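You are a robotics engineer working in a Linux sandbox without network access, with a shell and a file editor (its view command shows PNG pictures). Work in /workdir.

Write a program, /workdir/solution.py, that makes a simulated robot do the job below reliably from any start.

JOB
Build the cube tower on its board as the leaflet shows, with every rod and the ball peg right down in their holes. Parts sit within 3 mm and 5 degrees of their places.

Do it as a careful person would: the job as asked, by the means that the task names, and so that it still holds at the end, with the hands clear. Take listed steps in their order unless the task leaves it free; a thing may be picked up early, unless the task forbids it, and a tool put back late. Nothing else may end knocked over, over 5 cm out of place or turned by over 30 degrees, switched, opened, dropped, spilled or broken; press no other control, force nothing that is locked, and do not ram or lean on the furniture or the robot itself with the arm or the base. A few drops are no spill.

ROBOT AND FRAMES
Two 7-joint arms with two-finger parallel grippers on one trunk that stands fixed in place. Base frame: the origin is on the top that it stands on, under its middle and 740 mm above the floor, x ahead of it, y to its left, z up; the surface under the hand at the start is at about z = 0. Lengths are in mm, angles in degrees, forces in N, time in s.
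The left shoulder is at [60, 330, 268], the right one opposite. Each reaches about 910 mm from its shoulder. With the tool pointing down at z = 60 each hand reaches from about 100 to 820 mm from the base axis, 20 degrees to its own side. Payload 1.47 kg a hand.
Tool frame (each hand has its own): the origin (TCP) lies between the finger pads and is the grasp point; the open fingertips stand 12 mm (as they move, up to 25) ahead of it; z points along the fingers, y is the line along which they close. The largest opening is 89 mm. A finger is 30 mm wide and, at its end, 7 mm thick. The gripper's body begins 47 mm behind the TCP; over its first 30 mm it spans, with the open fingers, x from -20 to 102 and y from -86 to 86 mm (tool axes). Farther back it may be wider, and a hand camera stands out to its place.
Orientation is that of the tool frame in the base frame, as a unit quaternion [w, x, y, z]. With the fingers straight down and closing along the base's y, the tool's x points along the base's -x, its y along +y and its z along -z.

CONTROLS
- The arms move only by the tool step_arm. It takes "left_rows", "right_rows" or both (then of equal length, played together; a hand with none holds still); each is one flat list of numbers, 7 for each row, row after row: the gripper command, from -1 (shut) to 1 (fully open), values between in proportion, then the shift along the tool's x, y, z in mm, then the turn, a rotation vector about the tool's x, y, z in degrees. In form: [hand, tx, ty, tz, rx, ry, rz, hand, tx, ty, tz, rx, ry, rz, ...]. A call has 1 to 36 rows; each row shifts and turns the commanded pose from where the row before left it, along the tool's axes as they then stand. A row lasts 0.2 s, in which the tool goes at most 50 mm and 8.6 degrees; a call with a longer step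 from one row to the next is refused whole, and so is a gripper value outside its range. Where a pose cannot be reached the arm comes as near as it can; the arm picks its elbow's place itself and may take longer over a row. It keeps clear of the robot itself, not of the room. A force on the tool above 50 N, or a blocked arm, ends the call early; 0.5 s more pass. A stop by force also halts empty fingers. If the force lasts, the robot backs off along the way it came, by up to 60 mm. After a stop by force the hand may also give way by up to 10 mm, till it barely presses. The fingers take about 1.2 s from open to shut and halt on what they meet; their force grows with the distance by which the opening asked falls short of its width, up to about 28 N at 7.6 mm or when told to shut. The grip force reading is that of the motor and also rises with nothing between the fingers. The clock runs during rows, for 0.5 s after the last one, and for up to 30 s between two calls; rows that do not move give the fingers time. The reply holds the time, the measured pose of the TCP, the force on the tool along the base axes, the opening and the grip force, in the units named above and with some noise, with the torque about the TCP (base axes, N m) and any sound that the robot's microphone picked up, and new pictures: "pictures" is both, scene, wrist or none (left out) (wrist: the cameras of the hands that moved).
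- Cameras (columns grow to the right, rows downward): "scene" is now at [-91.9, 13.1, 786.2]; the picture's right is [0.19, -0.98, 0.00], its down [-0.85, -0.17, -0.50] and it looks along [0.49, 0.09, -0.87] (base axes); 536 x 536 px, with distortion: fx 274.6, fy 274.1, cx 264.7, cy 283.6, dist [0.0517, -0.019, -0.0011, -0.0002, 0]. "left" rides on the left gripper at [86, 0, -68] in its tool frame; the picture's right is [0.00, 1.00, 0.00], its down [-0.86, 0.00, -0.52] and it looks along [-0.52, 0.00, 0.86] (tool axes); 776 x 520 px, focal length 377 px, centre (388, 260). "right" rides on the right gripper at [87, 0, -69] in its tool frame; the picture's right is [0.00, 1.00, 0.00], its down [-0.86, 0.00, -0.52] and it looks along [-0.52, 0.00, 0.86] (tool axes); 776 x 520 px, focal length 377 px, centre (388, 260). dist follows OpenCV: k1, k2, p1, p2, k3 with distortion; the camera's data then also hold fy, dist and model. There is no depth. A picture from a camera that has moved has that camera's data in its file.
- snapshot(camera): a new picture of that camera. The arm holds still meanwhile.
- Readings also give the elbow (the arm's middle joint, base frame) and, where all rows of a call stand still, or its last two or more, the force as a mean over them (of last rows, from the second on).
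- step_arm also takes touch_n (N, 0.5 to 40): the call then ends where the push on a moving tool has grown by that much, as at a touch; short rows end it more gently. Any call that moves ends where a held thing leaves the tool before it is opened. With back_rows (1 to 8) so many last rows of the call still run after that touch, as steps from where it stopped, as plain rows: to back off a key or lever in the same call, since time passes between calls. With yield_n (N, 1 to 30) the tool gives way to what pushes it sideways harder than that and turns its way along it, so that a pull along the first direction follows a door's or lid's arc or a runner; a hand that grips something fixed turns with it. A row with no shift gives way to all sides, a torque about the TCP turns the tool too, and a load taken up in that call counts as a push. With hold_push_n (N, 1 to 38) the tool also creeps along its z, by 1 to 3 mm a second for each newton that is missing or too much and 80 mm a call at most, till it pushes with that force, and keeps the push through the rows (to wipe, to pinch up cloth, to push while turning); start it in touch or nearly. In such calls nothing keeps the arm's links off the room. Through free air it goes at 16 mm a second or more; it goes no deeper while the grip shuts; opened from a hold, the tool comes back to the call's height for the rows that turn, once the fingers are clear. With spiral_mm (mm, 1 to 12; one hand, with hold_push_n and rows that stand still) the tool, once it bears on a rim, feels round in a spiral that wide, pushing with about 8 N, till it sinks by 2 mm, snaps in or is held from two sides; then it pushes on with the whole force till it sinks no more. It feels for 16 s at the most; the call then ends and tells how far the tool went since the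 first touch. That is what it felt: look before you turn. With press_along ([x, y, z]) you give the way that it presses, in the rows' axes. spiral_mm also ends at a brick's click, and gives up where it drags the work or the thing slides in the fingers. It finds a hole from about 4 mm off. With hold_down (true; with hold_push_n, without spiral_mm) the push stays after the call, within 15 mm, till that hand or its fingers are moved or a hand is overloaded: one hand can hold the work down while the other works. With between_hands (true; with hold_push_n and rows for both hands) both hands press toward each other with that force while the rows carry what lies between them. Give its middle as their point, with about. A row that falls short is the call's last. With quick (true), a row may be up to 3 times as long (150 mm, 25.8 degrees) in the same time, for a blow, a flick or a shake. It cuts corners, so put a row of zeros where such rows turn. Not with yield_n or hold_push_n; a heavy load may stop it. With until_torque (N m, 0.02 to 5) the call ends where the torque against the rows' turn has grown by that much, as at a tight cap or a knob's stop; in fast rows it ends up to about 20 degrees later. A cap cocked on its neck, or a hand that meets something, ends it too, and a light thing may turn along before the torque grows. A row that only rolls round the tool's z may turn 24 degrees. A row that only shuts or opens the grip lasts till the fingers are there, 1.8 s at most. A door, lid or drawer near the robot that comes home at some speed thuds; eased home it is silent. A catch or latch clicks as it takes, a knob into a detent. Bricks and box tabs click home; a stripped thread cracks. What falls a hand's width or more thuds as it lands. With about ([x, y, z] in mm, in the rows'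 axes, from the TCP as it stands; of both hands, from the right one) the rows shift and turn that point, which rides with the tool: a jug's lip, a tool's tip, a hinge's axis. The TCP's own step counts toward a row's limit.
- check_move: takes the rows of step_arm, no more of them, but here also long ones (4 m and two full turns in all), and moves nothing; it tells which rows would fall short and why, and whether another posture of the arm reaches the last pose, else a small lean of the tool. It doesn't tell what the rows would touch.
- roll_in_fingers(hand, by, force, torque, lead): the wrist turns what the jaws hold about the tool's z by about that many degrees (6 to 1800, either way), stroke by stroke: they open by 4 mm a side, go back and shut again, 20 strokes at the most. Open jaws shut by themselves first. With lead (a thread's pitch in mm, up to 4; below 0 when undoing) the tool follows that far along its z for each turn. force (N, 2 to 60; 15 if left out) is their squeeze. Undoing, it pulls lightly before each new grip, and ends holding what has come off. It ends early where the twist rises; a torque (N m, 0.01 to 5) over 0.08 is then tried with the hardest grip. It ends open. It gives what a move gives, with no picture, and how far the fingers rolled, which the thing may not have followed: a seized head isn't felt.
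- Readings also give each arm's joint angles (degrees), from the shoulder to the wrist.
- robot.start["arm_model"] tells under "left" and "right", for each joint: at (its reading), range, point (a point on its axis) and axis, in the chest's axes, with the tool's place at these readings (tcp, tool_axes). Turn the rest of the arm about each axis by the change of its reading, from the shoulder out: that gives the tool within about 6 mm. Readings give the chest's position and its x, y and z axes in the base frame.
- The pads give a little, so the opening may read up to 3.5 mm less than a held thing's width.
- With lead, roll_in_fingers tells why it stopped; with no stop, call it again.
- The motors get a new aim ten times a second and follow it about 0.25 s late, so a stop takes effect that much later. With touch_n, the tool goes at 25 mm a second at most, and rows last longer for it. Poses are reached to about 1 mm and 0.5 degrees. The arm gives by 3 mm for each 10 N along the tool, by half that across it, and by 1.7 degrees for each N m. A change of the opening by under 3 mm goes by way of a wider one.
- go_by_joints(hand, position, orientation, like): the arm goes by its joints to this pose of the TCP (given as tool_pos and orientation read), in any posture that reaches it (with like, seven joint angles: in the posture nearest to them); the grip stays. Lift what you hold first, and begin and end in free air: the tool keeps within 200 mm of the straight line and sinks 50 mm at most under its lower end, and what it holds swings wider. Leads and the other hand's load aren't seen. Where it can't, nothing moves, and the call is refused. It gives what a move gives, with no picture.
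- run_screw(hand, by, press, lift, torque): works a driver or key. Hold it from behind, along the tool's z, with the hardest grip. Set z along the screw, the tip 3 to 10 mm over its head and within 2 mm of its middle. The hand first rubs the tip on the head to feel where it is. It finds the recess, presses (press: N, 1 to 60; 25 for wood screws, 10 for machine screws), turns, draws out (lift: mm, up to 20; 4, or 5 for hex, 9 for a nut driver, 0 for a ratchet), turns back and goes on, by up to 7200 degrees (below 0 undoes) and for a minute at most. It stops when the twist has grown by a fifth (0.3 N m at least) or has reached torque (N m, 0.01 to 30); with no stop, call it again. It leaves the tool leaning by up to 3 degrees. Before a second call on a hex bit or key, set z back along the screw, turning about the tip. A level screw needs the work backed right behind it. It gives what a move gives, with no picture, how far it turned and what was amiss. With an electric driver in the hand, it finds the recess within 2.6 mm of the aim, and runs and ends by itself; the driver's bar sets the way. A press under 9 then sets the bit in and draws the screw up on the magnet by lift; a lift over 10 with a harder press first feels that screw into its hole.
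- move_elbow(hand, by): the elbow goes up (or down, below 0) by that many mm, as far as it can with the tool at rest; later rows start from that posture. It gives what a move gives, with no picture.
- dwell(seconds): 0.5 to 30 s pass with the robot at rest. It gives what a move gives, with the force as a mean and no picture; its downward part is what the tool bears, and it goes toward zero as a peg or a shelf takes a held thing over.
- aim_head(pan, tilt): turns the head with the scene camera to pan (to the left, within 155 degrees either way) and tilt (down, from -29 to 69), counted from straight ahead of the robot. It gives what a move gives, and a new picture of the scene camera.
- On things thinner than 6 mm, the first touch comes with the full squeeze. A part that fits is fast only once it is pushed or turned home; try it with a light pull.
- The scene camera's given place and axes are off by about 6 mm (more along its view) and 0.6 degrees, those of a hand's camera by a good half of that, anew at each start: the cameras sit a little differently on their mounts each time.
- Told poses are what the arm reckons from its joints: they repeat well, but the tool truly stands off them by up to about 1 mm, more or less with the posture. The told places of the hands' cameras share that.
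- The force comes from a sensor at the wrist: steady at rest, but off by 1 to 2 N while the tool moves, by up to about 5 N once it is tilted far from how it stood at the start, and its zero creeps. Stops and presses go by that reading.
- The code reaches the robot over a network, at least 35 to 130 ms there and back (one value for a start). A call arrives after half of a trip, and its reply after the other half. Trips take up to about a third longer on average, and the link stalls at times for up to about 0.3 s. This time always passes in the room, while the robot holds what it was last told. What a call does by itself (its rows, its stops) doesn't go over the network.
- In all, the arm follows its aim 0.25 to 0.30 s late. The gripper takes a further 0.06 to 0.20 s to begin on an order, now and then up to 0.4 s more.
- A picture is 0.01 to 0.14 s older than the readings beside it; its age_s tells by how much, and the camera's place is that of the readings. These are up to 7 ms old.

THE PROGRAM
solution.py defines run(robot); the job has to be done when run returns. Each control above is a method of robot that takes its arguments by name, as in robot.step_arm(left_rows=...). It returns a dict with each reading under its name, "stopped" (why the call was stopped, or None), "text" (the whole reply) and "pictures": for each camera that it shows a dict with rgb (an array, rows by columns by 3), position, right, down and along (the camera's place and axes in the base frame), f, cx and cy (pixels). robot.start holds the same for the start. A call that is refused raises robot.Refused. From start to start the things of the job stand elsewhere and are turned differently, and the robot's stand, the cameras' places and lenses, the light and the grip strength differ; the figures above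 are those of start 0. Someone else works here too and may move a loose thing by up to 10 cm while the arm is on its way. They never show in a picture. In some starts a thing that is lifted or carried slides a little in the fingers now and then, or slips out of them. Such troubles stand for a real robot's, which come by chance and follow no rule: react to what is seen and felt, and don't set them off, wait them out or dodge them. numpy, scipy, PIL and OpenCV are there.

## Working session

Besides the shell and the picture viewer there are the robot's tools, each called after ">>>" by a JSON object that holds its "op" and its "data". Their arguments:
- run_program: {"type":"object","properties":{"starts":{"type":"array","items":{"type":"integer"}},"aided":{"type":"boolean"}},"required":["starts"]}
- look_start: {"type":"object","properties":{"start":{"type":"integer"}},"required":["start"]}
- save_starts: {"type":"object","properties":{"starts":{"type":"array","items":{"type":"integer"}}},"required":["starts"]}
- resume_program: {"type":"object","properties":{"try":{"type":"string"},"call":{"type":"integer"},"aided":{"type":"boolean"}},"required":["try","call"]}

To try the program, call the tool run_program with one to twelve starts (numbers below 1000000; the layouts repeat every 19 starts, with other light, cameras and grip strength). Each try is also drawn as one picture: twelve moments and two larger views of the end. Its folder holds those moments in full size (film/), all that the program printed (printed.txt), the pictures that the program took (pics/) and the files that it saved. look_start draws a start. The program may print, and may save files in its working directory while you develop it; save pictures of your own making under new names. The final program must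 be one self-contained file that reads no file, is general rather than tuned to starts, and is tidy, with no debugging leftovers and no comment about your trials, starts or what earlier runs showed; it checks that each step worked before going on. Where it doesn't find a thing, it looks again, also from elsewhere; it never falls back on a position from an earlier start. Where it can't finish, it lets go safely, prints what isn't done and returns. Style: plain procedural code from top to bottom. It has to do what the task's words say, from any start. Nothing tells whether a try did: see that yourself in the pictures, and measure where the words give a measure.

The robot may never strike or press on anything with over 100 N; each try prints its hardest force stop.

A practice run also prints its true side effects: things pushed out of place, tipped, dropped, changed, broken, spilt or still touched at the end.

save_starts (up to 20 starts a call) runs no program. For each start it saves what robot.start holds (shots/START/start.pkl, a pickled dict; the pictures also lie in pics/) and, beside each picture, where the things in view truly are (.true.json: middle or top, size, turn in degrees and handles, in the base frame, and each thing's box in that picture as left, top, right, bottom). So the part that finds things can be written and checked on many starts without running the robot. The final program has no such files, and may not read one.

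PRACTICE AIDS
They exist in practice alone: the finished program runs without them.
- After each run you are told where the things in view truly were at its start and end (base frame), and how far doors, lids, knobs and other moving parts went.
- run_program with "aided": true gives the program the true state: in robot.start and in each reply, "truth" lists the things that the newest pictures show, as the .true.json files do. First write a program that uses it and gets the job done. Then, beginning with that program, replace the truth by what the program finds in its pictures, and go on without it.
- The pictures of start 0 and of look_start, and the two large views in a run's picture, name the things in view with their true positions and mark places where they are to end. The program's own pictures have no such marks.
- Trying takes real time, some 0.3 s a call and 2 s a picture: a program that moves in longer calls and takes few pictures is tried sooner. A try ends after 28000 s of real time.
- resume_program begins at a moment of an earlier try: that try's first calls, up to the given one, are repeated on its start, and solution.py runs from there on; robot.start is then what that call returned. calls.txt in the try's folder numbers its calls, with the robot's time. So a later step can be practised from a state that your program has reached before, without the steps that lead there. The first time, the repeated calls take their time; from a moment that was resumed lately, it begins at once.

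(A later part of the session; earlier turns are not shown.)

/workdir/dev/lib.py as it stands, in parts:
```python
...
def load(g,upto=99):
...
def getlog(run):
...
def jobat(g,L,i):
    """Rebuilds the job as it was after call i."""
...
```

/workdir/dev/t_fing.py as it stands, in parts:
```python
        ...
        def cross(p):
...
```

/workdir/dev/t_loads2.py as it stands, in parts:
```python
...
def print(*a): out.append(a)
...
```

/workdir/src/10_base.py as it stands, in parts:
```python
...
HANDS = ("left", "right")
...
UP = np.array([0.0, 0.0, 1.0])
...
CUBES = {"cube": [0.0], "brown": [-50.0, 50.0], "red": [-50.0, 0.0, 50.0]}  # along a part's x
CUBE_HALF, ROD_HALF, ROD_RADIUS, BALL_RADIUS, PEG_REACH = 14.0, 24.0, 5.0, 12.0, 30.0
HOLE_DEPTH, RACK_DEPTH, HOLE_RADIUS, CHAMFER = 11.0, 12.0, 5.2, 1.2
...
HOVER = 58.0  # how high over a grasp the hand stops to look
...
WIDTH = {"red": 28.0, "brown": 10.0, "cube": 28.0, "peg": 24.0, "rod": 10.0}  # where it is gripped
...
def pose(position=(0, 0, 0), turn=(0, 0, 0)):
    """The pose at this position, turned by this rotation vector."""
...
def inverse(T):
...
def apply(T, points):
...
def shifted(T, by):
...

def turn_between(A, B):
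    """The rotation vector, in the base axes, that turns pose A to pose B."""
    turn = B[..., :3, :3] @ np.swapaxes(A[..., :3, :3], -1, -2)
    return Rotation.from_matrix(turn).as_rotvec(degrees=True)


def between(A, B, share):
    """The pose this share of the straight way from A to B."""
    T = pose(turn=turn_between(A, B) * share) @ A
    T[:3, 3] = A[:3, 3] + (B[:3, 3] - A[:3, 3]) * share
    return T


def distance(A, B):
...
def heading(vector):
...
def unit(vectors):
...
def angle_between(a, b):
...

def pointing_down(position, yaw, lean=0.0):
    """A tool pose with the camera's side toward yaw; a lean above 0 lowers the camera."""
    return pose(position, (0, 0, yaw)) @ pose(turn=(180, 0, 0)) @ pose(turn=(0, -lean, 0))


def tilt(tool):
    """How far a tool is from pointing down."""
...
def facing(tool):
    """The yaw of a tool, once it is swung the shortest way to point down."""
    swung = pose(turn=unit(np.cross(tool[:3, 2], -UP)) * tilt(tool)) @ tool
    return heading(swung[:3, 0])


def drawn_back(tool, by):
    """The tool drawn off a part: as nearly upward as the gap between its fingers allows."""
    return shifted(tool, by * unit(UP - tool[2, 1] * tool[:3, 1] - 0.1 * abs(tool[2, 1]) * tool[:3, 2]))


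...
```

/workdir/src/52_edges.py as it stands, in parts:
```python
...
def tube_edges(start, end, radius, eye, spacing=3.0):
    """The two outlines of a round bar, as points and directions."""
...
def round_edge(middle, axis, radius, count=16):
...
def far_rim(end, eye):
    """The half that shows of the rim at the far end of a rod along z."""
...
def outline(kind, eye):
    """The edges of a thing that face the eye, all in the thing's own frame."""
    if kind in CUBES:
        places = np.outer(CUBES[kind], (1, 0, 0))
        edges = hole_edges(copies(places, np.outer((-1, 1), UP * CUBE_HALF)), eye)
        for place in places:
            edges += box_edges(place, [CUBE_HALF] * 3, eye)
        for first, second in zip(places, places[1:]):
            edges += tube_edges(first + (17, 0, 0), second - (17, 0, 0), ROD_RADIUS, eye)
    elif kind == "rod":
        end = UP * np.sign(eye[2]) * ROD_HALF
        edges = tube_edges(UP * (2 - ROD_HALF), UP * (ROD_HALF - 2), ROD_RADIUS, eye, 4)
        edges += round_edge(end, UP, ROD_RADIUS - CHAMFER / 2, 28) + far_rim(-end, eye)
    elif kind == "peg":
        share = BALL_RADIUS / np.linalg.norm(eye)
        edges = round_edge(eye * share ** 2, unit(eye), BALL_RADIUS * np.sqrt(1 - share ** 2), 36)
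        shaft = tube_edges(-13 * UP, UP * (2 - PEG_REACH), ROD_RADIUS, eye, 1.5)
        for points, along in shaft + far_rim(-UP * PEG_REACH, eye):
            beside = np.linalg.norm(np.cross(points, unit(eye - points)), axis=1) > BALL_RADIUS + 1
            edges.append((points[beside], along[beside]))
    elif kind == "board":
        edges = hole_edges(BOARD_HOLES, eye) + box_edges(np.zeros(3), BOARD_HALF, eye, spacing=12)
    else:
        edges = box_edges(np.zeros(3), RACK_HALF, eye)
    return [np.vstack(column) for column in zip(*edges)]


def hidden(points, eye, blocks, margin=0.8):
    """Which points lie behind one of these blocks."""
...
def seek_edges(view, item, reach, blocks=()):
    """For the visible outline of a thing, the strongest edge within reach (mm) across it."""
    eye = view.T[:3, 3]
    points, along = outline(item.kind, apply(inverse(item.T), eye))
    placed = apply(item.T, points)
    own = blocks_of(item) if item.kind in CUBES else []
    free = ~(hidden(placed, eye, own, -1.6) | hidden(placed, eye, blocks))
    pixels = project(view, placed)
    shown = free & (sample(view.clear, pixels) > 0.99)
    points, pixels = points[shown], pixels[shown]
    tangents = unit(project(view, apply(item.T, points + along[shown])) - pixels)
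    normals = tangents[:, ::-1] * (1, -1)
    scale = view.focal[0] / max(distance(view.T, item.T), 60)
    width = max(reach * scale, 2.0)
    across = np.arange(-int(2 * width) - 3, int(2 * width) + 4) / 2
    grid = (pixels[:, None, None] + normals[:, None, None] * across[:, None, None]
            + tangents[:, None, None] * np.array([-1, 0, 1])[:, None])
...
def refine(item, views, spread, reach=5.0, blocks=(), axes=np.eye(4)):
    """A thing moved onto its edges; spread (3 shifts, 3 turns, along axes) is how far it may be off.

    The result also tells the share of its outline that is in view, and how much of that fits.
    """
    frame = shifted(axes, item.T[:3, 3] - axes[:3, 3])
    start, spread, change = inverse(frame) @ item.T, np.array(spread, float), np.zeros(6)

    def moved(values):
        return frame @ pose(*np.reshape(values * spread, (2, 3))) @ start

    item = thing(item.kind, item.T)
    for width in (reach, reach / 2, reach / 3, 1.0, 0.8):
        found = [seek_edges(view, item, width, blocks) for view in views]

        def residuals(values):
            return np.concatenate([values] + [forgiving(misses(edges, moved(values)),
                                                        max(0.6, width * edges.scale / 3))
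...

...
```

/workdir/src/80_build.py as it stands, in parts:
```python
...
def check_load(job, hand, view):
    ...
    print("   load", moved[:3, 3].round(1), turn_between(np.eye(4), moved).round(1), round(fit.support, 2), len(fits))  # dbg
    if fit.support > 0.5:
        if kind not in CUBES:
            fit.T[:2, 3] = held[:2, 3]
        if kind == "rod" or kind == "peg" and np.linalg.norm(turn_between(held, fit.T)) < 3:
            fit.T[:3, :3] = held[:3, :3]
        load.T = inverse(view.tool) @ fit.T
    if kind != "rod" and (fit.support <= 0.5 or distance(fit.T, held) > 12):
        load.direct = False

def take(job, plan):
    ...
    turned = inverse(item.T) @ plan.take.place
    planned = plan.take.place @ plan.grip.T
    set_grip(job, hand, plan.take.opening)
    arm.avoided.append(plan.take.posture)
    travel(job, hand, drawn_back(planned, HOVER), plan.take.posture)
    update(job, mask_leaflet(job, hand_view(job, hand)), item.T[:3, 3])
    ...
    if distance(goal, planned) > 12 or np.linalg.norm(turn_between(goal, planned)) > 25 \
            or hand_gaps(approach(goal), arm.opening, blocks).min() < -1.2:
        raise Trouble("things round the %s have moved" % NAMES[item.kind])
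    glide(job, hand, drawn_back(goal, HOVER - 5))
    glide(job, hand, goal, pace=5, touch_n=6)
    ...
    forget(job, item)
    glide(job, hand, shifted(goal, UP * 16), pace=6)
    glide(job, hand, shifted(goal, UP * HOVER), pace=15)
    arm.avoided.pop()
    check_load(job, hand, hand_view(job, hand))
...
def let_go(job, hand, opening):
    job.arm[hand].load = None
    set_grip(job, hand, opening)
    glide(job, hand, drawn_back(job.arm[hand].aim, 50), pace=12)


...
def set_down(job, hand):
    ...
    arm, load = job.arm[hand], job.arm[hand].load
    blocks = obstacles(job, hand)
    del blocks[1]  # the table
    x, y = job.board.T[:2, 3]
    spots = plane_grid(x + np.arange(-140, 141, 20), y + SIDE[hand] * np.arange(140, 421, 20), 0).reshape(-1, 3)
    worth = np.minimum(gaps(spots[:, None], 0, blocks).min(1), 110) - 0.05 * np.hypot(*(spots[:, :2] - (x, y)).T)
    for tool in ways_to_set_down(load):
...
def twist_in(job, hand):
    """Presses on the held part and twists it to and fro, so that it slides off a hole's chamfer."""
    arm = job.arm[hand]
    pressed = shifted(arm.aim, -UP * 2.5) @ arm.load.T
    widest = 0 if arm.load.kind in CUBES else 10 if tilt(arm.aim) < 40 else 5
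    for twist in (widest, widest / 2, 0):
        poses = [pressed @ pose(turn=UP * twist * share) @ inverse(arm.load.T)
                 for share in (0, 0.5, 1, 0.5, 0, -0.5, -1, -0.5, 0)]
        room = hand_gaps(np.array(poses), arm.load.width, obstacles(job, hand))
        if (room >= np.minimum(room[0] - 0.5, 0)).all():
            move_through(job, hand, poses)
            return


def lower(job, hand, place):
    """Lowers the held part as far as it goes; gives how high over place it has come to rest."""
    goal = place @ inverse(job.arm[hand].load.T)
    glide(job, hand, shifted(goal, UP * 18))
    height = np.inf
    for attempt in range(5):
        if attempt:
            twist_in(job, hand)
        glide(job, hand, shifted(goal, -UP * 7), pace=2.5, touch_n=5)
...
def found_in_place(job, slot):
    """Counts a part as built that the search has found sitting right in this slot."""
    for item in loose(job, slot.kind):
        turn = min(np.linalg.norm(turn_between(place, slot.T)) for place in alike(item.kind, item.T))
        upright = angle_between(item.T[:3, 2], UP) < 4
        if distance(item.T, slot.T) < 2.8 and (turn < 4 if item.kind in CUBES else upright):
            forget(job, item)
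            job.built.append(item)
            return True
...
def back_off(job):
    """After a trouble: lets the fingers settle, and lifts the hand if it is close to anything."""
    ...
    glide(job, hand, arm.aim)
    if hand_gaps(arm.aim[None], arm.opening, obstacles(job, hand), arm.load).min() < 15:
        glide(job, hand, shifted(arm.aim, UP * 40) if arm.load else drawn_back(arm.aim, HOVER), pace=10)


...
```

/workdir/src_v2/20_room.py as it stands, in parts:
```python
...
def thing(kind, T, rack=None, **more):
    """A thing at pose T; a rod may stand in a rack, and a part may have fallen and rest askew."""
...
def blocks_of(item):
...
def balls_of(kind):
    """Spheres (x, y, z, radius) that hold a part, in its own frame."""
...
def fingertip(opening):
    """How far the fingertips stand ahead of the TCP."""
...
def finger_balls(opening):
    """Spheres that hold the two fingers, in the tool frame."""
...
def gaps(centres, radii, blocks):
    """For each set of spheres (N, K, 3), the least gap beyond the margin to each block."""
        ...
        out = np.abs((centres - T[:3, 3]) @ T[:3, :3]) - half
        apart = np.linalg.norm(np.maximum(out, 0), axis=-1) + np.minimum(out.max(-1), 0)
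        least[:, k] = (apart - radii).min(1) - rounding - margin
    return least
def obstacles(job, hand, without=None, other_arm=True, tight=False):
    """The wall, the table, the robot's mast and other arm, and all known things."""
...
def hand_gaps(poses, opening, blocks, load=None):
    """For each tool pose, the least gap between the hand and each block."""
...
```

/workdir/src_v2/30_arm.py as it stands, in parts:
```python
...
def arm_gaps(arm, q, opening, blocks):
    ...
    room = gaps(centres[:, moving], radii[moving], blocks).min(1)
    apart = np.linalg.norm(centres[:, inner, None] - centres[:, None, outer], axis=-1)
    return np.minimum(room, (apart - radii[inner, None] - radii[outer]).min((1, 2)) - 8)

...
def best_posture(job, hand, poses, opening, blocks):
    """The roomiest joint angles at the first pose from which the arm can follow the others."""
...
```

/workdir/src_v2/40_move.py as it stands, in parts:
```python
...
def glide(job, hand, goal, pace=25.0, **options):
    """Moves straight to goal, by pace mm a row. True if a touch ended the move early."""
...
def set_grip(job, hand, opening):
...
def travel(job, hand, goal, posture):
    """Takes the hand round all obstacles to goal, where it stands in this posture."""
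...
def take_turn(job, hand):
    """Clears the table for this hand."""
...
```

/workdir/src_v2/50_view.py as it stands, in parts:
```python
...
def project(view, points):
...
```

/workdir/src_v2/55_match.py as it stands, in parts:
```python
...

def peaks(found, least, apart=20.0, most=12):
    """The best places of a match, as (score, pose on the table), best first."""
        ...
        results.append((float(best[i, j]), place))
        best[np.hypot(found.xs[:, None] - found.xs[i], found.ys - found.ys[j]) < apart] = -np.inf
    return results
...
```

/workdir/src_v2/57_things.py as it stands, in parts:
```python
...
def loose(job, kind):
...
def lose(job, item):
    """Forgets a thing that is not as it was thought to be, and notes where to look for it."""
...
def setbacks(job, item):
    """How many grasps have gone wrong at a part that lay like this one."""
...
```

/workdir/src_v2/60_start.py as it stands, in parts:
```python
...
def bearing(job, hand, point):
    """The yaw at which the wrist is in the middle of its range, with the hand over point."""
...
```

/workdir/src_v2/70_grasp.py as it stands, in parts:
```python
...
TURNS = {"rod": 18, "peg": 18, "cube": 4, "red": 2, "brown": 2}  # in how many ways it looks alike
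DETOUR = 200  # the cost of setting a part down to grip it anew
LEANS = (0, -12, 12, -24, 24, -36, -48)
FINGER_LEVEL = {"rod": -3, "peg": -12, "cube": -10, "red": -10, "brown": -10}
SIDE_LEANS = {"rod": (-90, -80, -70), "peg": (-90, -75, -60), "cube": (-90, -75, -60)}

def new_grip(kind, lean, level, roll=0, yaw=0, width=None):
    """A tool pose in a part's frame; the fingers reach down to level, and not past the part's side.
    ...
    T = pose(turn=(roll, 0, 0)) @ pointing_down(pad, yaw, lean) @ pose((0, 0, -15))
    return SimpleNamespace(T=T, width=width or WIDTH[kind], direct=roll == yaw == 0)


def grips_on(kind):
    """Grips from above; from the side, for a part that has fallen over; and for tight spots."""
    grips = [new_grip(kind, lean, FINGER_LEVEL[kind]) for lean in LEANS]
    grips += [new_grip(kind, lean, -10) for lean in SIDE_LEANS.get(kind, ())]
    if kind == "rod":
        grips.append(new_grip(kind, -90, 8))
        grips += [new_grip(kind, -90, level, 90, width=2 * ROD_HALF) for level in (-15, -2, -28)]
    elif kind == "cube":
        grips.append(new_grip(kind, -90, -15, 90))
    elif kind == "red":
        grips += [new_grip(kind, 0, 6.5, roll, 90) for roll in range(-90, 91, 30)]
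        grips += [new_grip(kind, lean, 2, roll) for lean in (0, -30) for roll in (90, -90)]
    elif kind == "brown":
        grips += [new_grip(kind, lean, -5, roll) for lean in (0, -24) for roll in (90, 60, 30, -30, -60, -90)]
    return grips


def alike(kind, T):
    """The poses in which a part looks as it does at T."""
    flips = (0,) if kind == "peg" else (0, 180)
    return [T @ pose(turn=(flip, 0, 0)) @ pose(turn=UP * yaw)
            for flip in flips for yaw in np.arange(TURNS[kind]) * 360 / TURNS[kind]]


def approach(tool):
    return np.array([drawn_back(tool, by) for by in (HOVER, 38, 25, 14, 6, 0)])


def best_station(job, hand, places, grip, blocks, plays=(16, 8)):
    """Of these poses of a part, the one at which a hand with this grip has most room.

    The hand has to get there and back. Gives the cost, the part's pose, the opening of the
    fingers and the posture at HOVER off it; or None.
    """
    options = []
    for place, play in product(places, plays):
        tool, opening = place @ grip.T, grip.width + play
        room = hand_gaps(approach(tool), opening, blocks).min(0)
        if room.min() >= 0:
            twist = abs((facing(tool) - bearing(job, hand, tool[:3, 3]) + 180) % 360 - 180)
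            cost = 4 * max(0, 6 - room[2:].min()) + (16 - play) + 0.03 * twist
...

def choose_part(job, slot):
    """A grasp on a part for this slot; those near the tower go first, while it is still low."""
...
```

```bash
cd /workdir; python3 - <<'E'
def sub(f,a,b):
    s=open('src/'+f).read();assert s.count(a)==1,(f,a,s.count(a));open('src/'+f,'w').write(s.replace(a,b))
sub('52_edges.py','''        end = UP * np.sign(eye[2]) * ROD_HALF
        edges = tube_edges(UP * (2 - ROD_HALF), UP * (ROD_HALF - 2), ROD_RADIUS, eye, 4)
        edges += round_edge(end, UP, ROD_RADIUS - CHAMFER / 2, 28) + far_rim(-end, eye)
''','''        end, close = UP * np.sign(eye[2]) * ROD_HALF, np.linalg.norm(eye) < 190
        rim = ROD_RADIUS - (CHAMFER if close else CHAMFER / 2)  # from afar, the chamfer blurs
        edges = tube_edges(UP * (2 - ROD_HALF), UP * (ROD_HALF - 2), ROD_RADIUS, eye, 7 if close else 4)
        edges += round_edge(end, UP, rim, 28) + far_rim(-end, eye)
''')
sub('80_build.py','''    if fit.support > 0.5:
        if kind not in CUBES:
            fit.T[:2, 3] = held[:2, 3]
        if kind == "rod" or kind == "peg" and np.linalg.norm(turn_between(held, fit.T)) < 3:
            fit.T[:3, :3] = held[:3, :3]
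        load.T = inverse(view.tool) @ fit.T
    if kind != "rod" and (fit.support <= 0.5 or distance(fit.T, held) > 12):
''','''    if kind not in CUBES:  # of these, only the height counts, and a clear lean of the peg
        swing = swing_between(held[:3, 2], fit.T[:3, 2])
        upright = pose(turn=swing * (kind == "peg" and np.linalg.norm(swing) > 3)) @ held
        fit.T = shifted(upright, held[:3, 3] + UP * (fit.T - held)[2, 3] - upright[:3, 3])
    if fit.support > 0.5:
        load.T = inverse(view.tool) @ fit.T
    if kind != "rod" and (fit.support <= 0.5 or distance(fit.T, held) > 12):
''')
sub('80_build.py','''        swing = swing_between(held[:3, 2], fit.T[:3, 2])
        upright = pose(turn=swing * (kind == "peg" and np.linalg.norm(swing) > 3)) @ held
        fit.T = shifted(upright, held[:3, 3] + UP * (fit.T - held)[2, 3] - upright[:3, 3])
''','''        lean = turn_onto(held[:3, 2], fit.T[:3, 2])
        lean *= kind == "peg" and np.linalg.norm(lean) > 3
        fit.T = placed(pose(turn=lean) @ held, (*held[:2, 3], fit.T[2, 3]))
''')
sub('10_base.py','''def pointing_down(''','''def turn_onto(a, b):
    """The rotation vector that turns direction a to direction b the shortest way."""
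    return unit(np.cross(a, b)) * angle_between(a, b)


def pointing_down(''')
sub('10_base.py','''    swung = pose(turn=unit(np.cross(tool[:3, 2], -UP)) * tilt(tool)) @ tool
''','''    swung = pose(turn=turn_onto(tool[:3, 2], -UP)) @ tool
''')
sub('10_base.py','''def turn_between(''','''def placed(T, position):
    return shifted(T, np.asarray(position) - T[:3, 3])


def turn_between(''')
sub('10_base.py','''    T = pose(turn=turn_between(A, B) * share) @ A
    T[:3, 3] = A[:3, 3] + (B[:3, 3] - A[:3, 3]) * share
    return T
''','''    return placed(pose(turn=turn_between(A, B) * share) @ A, A[:3, 3] + (B - A)[:3, 3] * share)
''')
sub('52_edges.py','''    placed = apply(item.T, points)
    own = blocks_of(item) if item.kind in CUBES else []
    free = ~(hidden(placed, eye, own, -1.6) | hidden(placed, eye, blocks))
    pixels = project(view, placed)
''','''    places = apply(item.T, points)
    own = blocks_of(item) if item.kind in CUBES else []
    free = ~(hidden(places, eye, own, -1.6) | hidden(places, eye, blocks))
    pixels = project(view, places)
''')
sub('52_edges.py','''    frame = shifted(axes, item.T[:3, 3] - axes[:3, 3])
''','''    frame = placed(axes, item.T[:3, 3])
''')
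sub('30_arm.py','''    apart = np.linalg.norm(centres[:, inner, None] - centres[:, None, outer], axis=-1)
    return np.minimum(room, (apart - radii''','''    spans = np.linalg.norm(centres[:, inner, None] - centres[:, None, outer], axis=-1)
    return np.minimum(room, (spans - radii''')
sub('20_room.py','''        apart = np.linalg.norm(np.maximum(out, 0), axis=-1) + np.minimum(out.max(-1), 0)
        least[:, k] = (apart - radii)''','''        spans = np.linalg.norm(np.maximum(out, 0), axis=-1) + np.minimum(out.max(-1), 0)
        least[:, k] = (spans - radii)''')
sub('55_match.py','def peaks(found, least, apart=20.0, most=12):','def peaks(found, least, spacing=20.0, most=12):')
sub('55_match.py','< apart] = -np.inf','< spacing] = -np.inf')
E
cd dev; python3 t_loads2.py; cat t_det.py; python3 t_fall2.py | tail -1
```

```text
013_start48 491 peg 60 [ 0.3 -0.2  3.9] [ 0.3 -0.6 -5.6] 0.96 21 True
014_start114 201 red 0 [-0.5  0.4 -4. ] [ 0.1  0.  -0.3] 0.85 5 True
014_start114 298 cube 12 [0.1 0.3 0.1] [-0.1 -2.4  0.1] 0.94 5 True
014_start114 315 peg 0 [-0.2  0.1  0. ] [-0.8 -0.7  0.1] 0.98 21 True
014_start115 321 red 0 [60.  -0.5 -0.1] [-0.   0.3 -0.2] 0.92 49 False
014_start115 363 red 0 [-0.  -0.6 -3.3] [ 0.1  0.3 -0.1] 0.93 5 True
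014_start115 413 peg 0 [-0.1 -0.7  0.8] [10.3  0.4 -4.5] 1.0 21 True
014_start116 249 rod 24 [-0.1  0.6 -0.2] [1.1 0.  0. ] 0.49 5 True
014_start116 315 peg 0 [-0.2  0.5 -0.8] [-0.9  0.2  6.1] 1.0 21 True
014_start117 324 peg 0 [-0.1  0.4 -0.7] [-0.3 -0.1  4. ] 1.0 21 True
014_start118 321 peg 0 [-0.1  0.2 -0.2] [ 0.1 -0.7  2.6] 0.98 21 True
014_start119 321 peg 12 [-0.  -0.  -0.2] [ 0.3 -0.7 -0.5] 0.92 21 True
014_start120 343 peg 12 [-0.1 -0.3  0.1] [ 0.1 -0.6 -6.2] 0.9 21 True
014_start121 330 peg 0 [ 0.1  0.4 -0.9] [-1.6 -0.3 -0.1] 1.0 21 True
014_start122 288 rod 90 [-0.2 -0.6 -3. ] [ 0.4 -0.2 -0. ] 0.78 5 True
014_start122 352 cube 0 [-0.7 -0.3 -2.4] [ 0.1 -1.6 -0. ] 1.0 5 True
014_start122 367 peg 0 [-0.1 -0.4  0. ] [ 0.5 -0.  -7.7] 1.0 21 True
014_start123 203 red 0 [-0.3 -1.3 -3.6] [ 0.3  0.2 -0.2] 0.83 5 True
014_start123 316 peg 0 [-0.  -0.7 -0.7] [ 0.2 -0.6  3.2] 1.0 21 True
25.78306746482849
from lib import *
import time
load(globals())
np.set_printoptions(suppress=True,linewidth=250)
C=pickle.load(open('cal.pkl','rb'));J={}
for run in surveys():
    if sys.argv[1:] and str(startno(run)) not in sys.argv[1:]: continue
    V=getviews(run);L=getlog(run);st=L[0][2]
    board=thing('board',C[run,'left'][0])
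    job=SimpleNamespace(things=[board,thing('leaflet',C[run,'leaflet'])],built=[],arm={h:new_arm(st,h) for h in HANDS},board=board,reading=st,failed=[],slots=[])
    vs=[mask_leaflet(job,new_view(raw,C[run,h][1],tool,op)) for tag,h,tool,op,raw in V if tag=='survey']
    x,y=board.T[:2,3];t=time.time();T=alltruth(run);s=''
    take_stock(job,vs,table_area(job))
    for kind in KIT:
        s+=' | '+kind+(' LACK%d'%lacking(job,kind) if lacking(job,kind) else '')
        if kind=='rod': continue
        for it in loose(job,kind): s+=' %.2f'%it.support+('SIDE' if abs(it.T[2,2])<.9 else '')+('z%.0f'%it.T[2,3] if kind=='peg' else '')
    w=[]
    for vv in [[new_view(r['pictures']['scene'])] for n,kw,r in L if 'scene' in r.get('pictures',{})]+[vs[:4]]:
        find_wall(vv);w.append('%.2f %d'%(max(find_wall.debug)[0],max(find_wall.debug)[1]-y))
    print(startno(run),s,round(time.time()-t,1),w)
    J[startno(run)%19]=[(it.kind,it.T) for it in job.things]
    if sys.argv[1:]: mont([draw(globals(),v,job.things) for v in vs],'../v/a.png',3,0.8)
if not sys.argv[1:]: pickle.dump(J,open('layouts.pkl','wb'))
30
```

```bash
cd /workdir/dev; cp layouts.pkl layouts_old.pkl; python3 t_det.py 2>&1 | cut -c1-170
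```

```text
0  | rack 0.98 0.97 | red 0.90 0.89 0.81 | brown 0.84 0.77 | cube 0.94 | peg 0.92z30 | rod 5.1 ['0.21 602', '0.15 605', '0.16 608']
20  | rack 0.92 0.78 | red 0.87 0.86 0.85 | brown 0.89 0.80 | cube 0.86 | peg 1.00z38 | rod 5.0 ['0.18 612', '0.13 612', '0.15 600']
21  | rack 0.93 0.83 | red 0.90 0.89 0.89 | brown 0.84 0.84 | cube 0.93 | peg 0.94z38 | rod 5.0 ['0.23 600', '0.16 600', '0.17 606']
22  | rack 0.94 0.86 | red 0.89 0.86 0.85 | brown 0.87 0.81 | cube 0.97 | peg 0.94z30 | rod 5.2 ['0.25 585', '0.16 585', '0.16 606']
23  | rack 0.94 0.86 | red 0.95 0.92 0.91 | brown 0.93 0.92 | cube 0.89 | peg 0.97z38 | rod 5.0 ['0.24 609', '0.19 609', '0.16 609']
5  | rack 0.93 0.84 | red 0.94 0.93 0.83 | brown 0.86 0.80 | cube 0.93 | peg 0.89z38 | rod 5.1 ['0.25 606', '0.20 603', '0.26 603']
25  | rack 0.96 0.75 | red 0.90 0.87 0.83 | brown 0.86 0.82 | cube 0.93 | peg 0.90z30 | rod 5.0 ['0.25 609', '0.16 606', '0.16 606']
26  | rack 0.92 0.90 | red 0.90 0.83 0.77 | brown 0.83 0.82 | cube 0.86 | peg 0.86z30 | rod 5.1 ['0.25 626', '0.19 626', '0.17 608']
27  | rack 0.90 0.89 | red 0.92 0.92 0.90 | brown 0.74 0.73 | cube 0.84 | peg 1.00z30 | rod 5.4 ['0.10 606', '0.03 606', '0.25 603']
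28  | rack 0.87 0.82 | red 0.94 0.88 0.85 | brown 0.81 0.70 | cube 0.79 | peg 1.00z38 | rod 5.3 ['0.22 612', '0.19 612', '0.16 606']
15  | rack 0.95 0.88 | red 0.93 0.91 0.83 | brown 0.97 0.87 | cube 0.95 | peg 0.93z30 | rod 5.2 ['0.25 590', '0.17 590', '0.21 599']
```

```bash
cd /workdir; python3 - <<'E'
def sub(f,a,b):
    s=open('src/'+f).read();assert s.count(a)==1,(f,a,s.count(a));open('src/'+f,'w').write(s.replace(a,b))
sub('10_base.py','''def drawn_back(tool, by):
    """The tool drawn off a part: as nearly upward as the gap between its fingers allows."""
    return shifted(tool, by * unit(UP - tool[2, 1] * tool[:3, 1] - 0.1 * abs(tool[2, 1]) * tool[:3, 2]))
''','''def upward(tool):
    """The way off a part that is as nearly upward as the gap between the fingers allows."""
    return unit(UP - tool[2, 1] * tool[:3, 1] - 0.1 * abs(tool[2, 1]) * tool[:3, 2])
''')
s=open('src/70_grasp.py').read()
i=s.index('def grips_on');j=s.index('def choose_part')
s=s[:i]+'''def grips_on(kind):
    """Grips from above; and from the side, for a part that has fallen over."""
    grips = [new_grip(kind, lean, FINGER_LEVEL[kind]) for lean in LEANS]
    grips += [new_grip(kind, lean, -10) for lean in SIDE_LEANS.get(kind, ())]
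    if kind == "rod":
        grips.append(new_grip(kind, -90, 8))
    elif kind == "red":
        grips += [new_grip(kind, 0, 6.5, roll, 90) for roll in range(-90, 91, 30)]
        grips += [new_grip(kind, lean, 2, roll) for lean in (0, -30) for roll in (90, -90)]
    elif kind == "brown":
        grips += [new_grip(kind, lean, -5, roll)
                  for lean in (0, -24) for roll in (90, 60, 30, -30, -60, -90)]
    return grips


def pinches(kind):
    """Wherever the fingers can close on a part: the point, the direction and the width."""
    across = ring(24)[:12]
    if kind in CUBES:
        faces = np.eye(3)[0 if kind == "cube" else 1:]
        return [((x, 0, 0), axis, 2 * CUBE_HALF) for x in CUBES[kind] for axis in faces]
    if kind == "rod":
        sides = [(UP * z, axis, 2 * ROD_RADIUS) for z in (-18, 0, 18) for axis in across]
        return sides + [(0 * UP, UP, 2 * ROD_HALF)]
    ball = [(0 * UP, unit(axis + rise * UP), 2 * BALL_RADIUS)
            for axis in ring(18) for rise in (0.1, 0.6, 1.5)]
    return ball + [(-22 * UP, axis, 2 * ROD_RADIUS) for axis in across]


def odd_grips(item, blocks):
    """Grips that just get a part out of a tight spot, each with its cost."""
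    choices = np.array(list(product((0, 180), range(-60, 61, 15), (0, -5, 5, -10, 10), (9, 4))))
    moves = np.array([pose(turn=UP * flip) @ pose(turn=(0, lean, 0)) @ pose((aside, 0, depth))
                      for flip, lean, aside, depth in choices])
    near = [one for one in blocks if gaps(item.T[None, None, :3, 3], 0, [one]) < 260]
    found = []
    for point, axis, width in pinches(item.kind):
        axis = item.T[:3, :3] @ axis
        level = pointing_down(apply(item.T, point), heading(axis) + 90)
        frame = placed(pose(turn=turn_onto(level[:3, 1], axis)) @ level, level[:3, 3])
        tools = frame @ moves @ pose((0, 0, -fingertip(width)))
        tilts = angle_between(tools[:, :3, 2], -UP)
        if tilts.min() < 55:
            room = hand_gaps(tools, width + 5, near).min(1)
            costs = 0.3 * tilts + np.abs(choices[:, 2]) - 2 * choices[:, 3] - 4 * np.minimum(room, 4)
            found += [(costs[k] + 40, SimpleNamespace(T=inverse(item.T) @ tools[k], width=width,
                                                      direct=False))
                      for k in np.flatnonzero((room >= 0) & (tilts < 65))]
    return sorted(found, key=lambda option: option[0])[:80]


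def alike(kind, T):
    """The poses in which a part looks as it does at T."""
    flips = (0,) if kind == "peg" else (0, 180)
    return [T @ pose(turn=(flip, 0, 0)) @ pose(turn=UP * yaw)
            for flip in flips for yaw in np.arange(TURNS[kind]) * 360 / TURNS[kind]]


def approach(tool, way):
    return np.array([shifted(tool, way * by) for by in (HOVER, 38, 25, 14, 6, 0)])


def way_out(tool, opening, blocks, load):
    """The direction in which a hand gets clear: up, or else back along its fingers; or None."""
    for way in (upward(tool), -tool[:3, 2]):
        room = hand_gaps(approach(tool, way), opening, blocks, load)
        if (room >= np.minimum(room[-1] - 1, 0)).all():
            return way
    return None


def own_blocks(item):
    """A part as an obstacle to the hand that takes it."""
    return [(T, half, rounding, -3.0) for T, half, rounding, _ in blocks_of(item)]


def best_station(job, hand, places, grip, blocks, plays=(16, 8), item=None):
    """Of these poses of a part, the one at which a hand with this grip has most room.

    The hand has to get there and back. Gives the cost, the part's pose, the opening of the
    fingers, the way off the part and the posture at HOVER along that way; or None.
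    """
    options, own = [], [] if item is None else own_blocks(item)
    for place, play in product(places, plays):
        tool, opening = place @ grip.T, grip.width + play
        way = upward(tool)
        if item is not None and item.fallen:
            way = way_out(tool, opening, blocks, thing(item.kind, inverse(grip.T)))
        room = -UP if way is None else hand_gaps(approach(tool, way), opening, blocks + own).min(0)
        if room.min() >= 0:
            twist = abs((facing(tool) - bearing(job, hand, tool[:3, 3]) + 180) % 360 - 180)
            cost = 4 * max(0, 6 - room[2:].min()) + (16 - play) + 0.03 * twist
            options.append(SimpleNamespace(cost=cost, place=place, opening=opening, way=way))
    best = None
    for option in sorted(options, key=lambda option: option.cost):
        if best is not None and option.cost > best.cost - 4:
            break
        poses = approach(option.place @ grip.T, option.way)[[0, 2, 5]]
        option.posture, effort = best_posture(job, hand, poses, option.opening, blocks)
        option.cost += effort
        if option.cost < (np.inf if best is None else best.cost):
            best = option
    return best


def put_station(job, hand, slot, grip, blocks):
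    places = [place for place in alike(slot.kind, slot.T) if place[2, 2] > 0]
    return best_station(job, hand, places, grip, blocks) if grip.direct else None


def grip_options(job, item, tight):
    """The grips that come at a part from above, each with a cost and the poses that it suits."""
    places, options = alike(item.kind, item.T), []
    for grip in grips_on(item.kind):
        tilts = np.array([tilt(place @ grip.T) for place in places])
        cost = 0.45 * tilts.min() + (0.15 * tilt(grip.T) if grip.direct else DETOUR)
        if tilts.min() < 50:
            options.append((cost, grip, [places[k] for k in np.flatnonzero(tilts < tilts.min() + 8)]))
    if tight:
        blocks = obstacles(job, job.busy, item, True, True) + own_blocks(item)
        options += [(cost + DETOUR, grip, [item.T]) for cost, grip in odd_grips(item, blocks)]
    return options


def plan_grasp(job, item, slot, hands=HANDS, tight=False):
    """The hand and grip with which a part is best taken up and put in its slot, or None.

    Where no grip does both, the plan has no put station: the part is first set down elsewhere.
    Where there is no room at all, the fingers may pass more tightly and grip it anyhow.
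    """
    hands = sorted(hands, key=lambda hand: np.linalg.norm(job.arm[hand].shoulder - item.T[:3, 3]))
    options = [(cost + 8 * hands.index(hand) + 60 * tight, hand, grip, places)
               for cost, grip, places in grip_options(job, item, tight) for hand in hands]
    best = None
    for cost, hand, grip, places in sorted(options, key=lambda option: option[0]):
        if best is not None and cost > best.cost - 4:
            break
        blocks = obstacles(job, hand, item, job.busy == hand, tight)
        take = best_station(job, hand, places, grip, blocks, (8, 5) if tight else (16, 8), item)
        if take is not None and (best is None or cost + take.cost < best.cost):
            put = put_station(job, hand, slot, grip, obstacles(job, hand, item, job.busy == hand))
            cost += take.cost + (DETOUR * grip.direct if put is None else put.cost)
            if best is None or cost < best.cost:
                best = SimpleNamespace(cost=cost, hand=hand, grip=grip, take=take, item=item,
                                       tight=tight)
    return best if best or tight else plan_grasp(job, item, slot, hands, True)


def plan_push(job, hand, item):
    """How the shut fingers can push a part out of a tight spot: start, end and posture; or None."""
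    blocks, balls = obstacles(job, hand, item, tight=True), balls_of(item.kind)
    near = [one for one in blocks if gaps(item.T[None, None, :3, 3], 0, [one]) < 330]
    centres, steps, options = apply(item.T, balls[:, :3]), np.arange(0, 91, 6.0), []
    for way in ring(24):
        path = gaps(centres + steps[:, None, None] * way, balls[:, 3], near)
        free = np.cumprod((path >= np.minimum(path[0] - 1.5, 0)).all(1)).sum()
        for yaw, lean in product(range(0, 360, 90), np.vstack([0 * UP, 15 * ring(4), 30 * ring(4)])):
            tool = pose(turn=lean) @ pointing_down((0, 0, 0), heading(way) + yaw)
            tips = apply(tool, finger_balls(0)[:8, :3])
            tool = shifted(tool, item.T[:3, 3] - tips[tips[:, 2] < tips[:, 2].min() + 0.1].mean(0))
            behind = np.array([shifted(tool, -way * by) for by in np.arange(10, 100, 3)])
            start = behind[(hand_gaps(behind, 0, blocks_of(item)).min(1) > 1).argmax()]
            poses = np.array([shifted(start, way * by) for by in steps[:free]])
            length = np.cumprod(hand_gaps(poses, 0, near).min(1) > 0).sum() if free > 4 else 0
            if length > 4 and hand_gaps(approach(start, UP), 0, near).min() > 0:
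                options.append((np.sort(path[length - 1])[1] + length, start, poses[length - 1]))
    for _, start, end in sorted(options, key=lambda option: -option[0])[:20]:
        poses = [shifted(start, UP * HOVER), start, end, shifted(end, UP * HOVER)]
        posture = best_posture(job, hand, poses, 0, blocks)[0]
        if posture is not None and way_out(end, 0, near, None) is not None:
            return start, end, posture
    return None


'''+s[j:]
s=s.replace('def new_grip(kind, lean, level, roll=0, yaw=0, width=None):','def new_grip(kind, lean, level, roll=0, yaw=0):').replace('width=width or WIDTH[kind]','width=WIDTH[kind]')
open('src/70_grasp.py','w').write(s)
sub('80_build.py','''    planned = plan.take.place @ plan.grip.T
''','''    planned, way = plan.take.place @ plan.grip.T, plan.take.way
''')
sub('80_build.py','travel(job, hand, drawn_back(planned, HOVER), plan.take.posture)','travel(job, hand, shifted(planned, way * HOVER), plan.take.posture)')
sub('80_build.py','hand_gaps(approach(goal), arm.opening','hand_gaps(approach(goal, way), arm.opening')
sub('80_build.py','glide(job, hand, drawn_back(goal, HOVER - 5))','glide(job, hand, shifted(goal, way * (HOVER - 5)))')
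sub('80_build.py','''    glide(job, hand, shifted(goal, UP * 16), pace=6)
    glide(job, hand, shifted(goal, UP * HOVER), pace=15)
''','''    glide(job, hand, shifted(goal, way * 16), pace=6)
    glide(job, hand, shifted(goal, way * HOVER), pace=15)
''')
sub('80_build.py','''    job.arm[hand].load = None
    set_grip(job, hand, opening)
    glide(job, hand, drawn_back(job.arm[hand].aim, 50), pace=12)
''','''    arm = job.arm[hand]
    arm.load = None
    set_grip(job, hand, opening)
    glide(job, hand, shifted(arm.aim, upward(arm.aim) * 50), pace=12)


def push_free(job, item):
    """Gently pushes a fallen part that cannot be gripped to where there is more room."""
    for hand in sorted(HANDS, key=lambda hand: np.linalg.norm(job.arm[hand].shoulder - item.T[:3, 3])):
        take_turn(job, hand)
        plan = plan_push(job, hand, item)
        if plan is not None:
            start, end, posture = plan
            set_grip(job, hand, 0.0)
            travel(job, hand, shifted(start, UP * HOVER), posture)
            if not glide(job, hand, start, pace=5, touch_n=5):
                glide(job, hand, end, pace=4, touch_n=4)
            back_off(job)
            return
''')
sub('80_build.py','''    if hand_gaps(arm.aim[None], arm.opening, obstacles(job, hand), arm.load).min() < 15:
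        glide(job, hand, shifted(arm.aim, UP * 40) if arm.load else drawn_back(arm.aim, HOVER), pace=10)
''','''    blocks = obstacles(job, hand)
    if hand_gaps(arm.aim[None], arm.opening, blocks, arm.load).min() < 15:
        way = way_out(arm.aim, arm.opening, blocks, arm.load)
        glide(job, hand, shifted(arm.aim, HOVER * (upward(arm.aim) if way is None else way)), pace=10)
''')
sub('80_build.py','''        for item in loose(job, slot.kind):
            job.failed.append(item)
            lose(job, item)
        raise''','''        for item in loose(job, slot.kind):
            if item.fallen and setbacks(job, item) == 0:
                push_free(job, item)
            job.failed.append(item)
            lose(job, item)
        raise''')
E
grep -n "drawn_back\|\.put\b" src/*.py; cd dev; cat > t_stuck2.py <<'E'
from lib import *
import time
load(globals());G=globals()
np.set_printoptions(suppress=True,linewidth=200,precision=1)
for run_,i in (('012_start39',505),('012_start43',400),('013_start52',484),('014_start115',430)):
    L=getlog(run_)
    while 'job' not in L[i][2] or any(L[i][2]['job']['load'].values()) or not any(k in('rod','peg') and abs(T[2,2])<.5 for k,T in L[i][2]['job']['things']): i+=1
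    job=jobat(G,L,i)
    for it in list(job.things):
        if it.kind in WIDTH and abs(it.T[2,2])<.5:
            it.fallen=True
            slot=[s for s in job.slots if s.kind==it.kind][0];t=time.time()
            p=plan_grasp(job,it,slot)
            print(run_,i,job.busy,len(job.built),it.kind,it.T[:3,3],it.T[:3,2],p and (p.hand,round(p.cost),p.tight,p.grip.direct,round(tilt(p.take.place@p.grip.T)),p.grip.width,p.take.opening,p.take.way),'%.0fs'%(time.time()-t))
            if p is None:
                t=time.time();q=plan_push(job,job.busy,it)
                print('   push',q and (q[0][:3,3],q[1][:3,3],q[0][:3,2],round(facing(q[0]))),'%.0fs'%(time.time()-t))
E
python3 t_stuck2.py
```

```text
012_start39 513 right 13 rod [565.9  83.2   5. ] [0. 1. 0.] None 1s
   push None 1s
012_start39 513 right 13 red [531.1  68.7  14. ] [-1.  0. -0.] ('left', 202, False, False, 0, 28.0, 44.0, array([-0.,  0.,  1.])) 0s
012_start43 400 left 13 rod [421.2  16.6   5. ] [ 1.  -0.1 -0. ] ('left', 305, True, False, 0, 48.0, 56.0, array([ 0., -0.,  1.])) 1s
012_start43 400 left 13 red [ 507.7 -110.    14. ] [-1. -0. -0.] ('right', 218, False, False, 0, 28.0, 44.0, array([ 0., -0.,  1.])) 0sTraceback (most recent call last):
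  File "/workdir/dev/t_stuck2.py", line 7, in <module>
    while 'job' not in L[i][2] or any(L[i][2]['job']['load'].values()) or not any(k in('rod','peg') and abs(T[2,2])<.5 for k,T in L[i][2]['job']['things']): i+=1
                       ~^^^
IndexError: list index out of range
```

```bash
cd /workdir; ls; wc -l src/*.py; cat dev/build.py; ls runs
```

```text
dev
pics
runs
shots
solution.py
src
src_v1
src_v2
start0
v
  142 src/10_base.py
  122 src/20_room.py
  191 src/30_arm.py
  139 src/40_move.py
  113 src/50_view.py
  160 src/52_edges.py
  123 src/55_match.py
  206 src/57_things.py
  159 src/58_fallen.py
  140 src/60_start.py
  218 src/70_grasp.py
  378 src/80_build.py
 2091 total
import sys
from lib import source
s=source()
for f in sys.argv[1:]: s+='\n'+open('/workdir/dev/'+f).read()
compile(s,'s','exec')
open('/workdir/solution.py','w').write(s.rstrip('\n')+'\n')
002_start14
003_start2
004_start2
005_start0
005_start1
005_start15
005_start5
006_start20
006_start21
006_start22
006_start23
006_start25
006_start26
006_start27
006_start28
007_start29
007_start30
008_start31
008_start32
008_start33
008_start35
008_start36
008_start37
009_start38
009_start41
009_start44
009_start47
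010_start35
010_start36
011_start35
011_start36
012_start39
012_start43
013_start48
013_start52
013_start54
014_start114
014_start115
014_start116
014_start117
014_start118
014_start119
014_start120
014_start121
014_start122
014_start123
```

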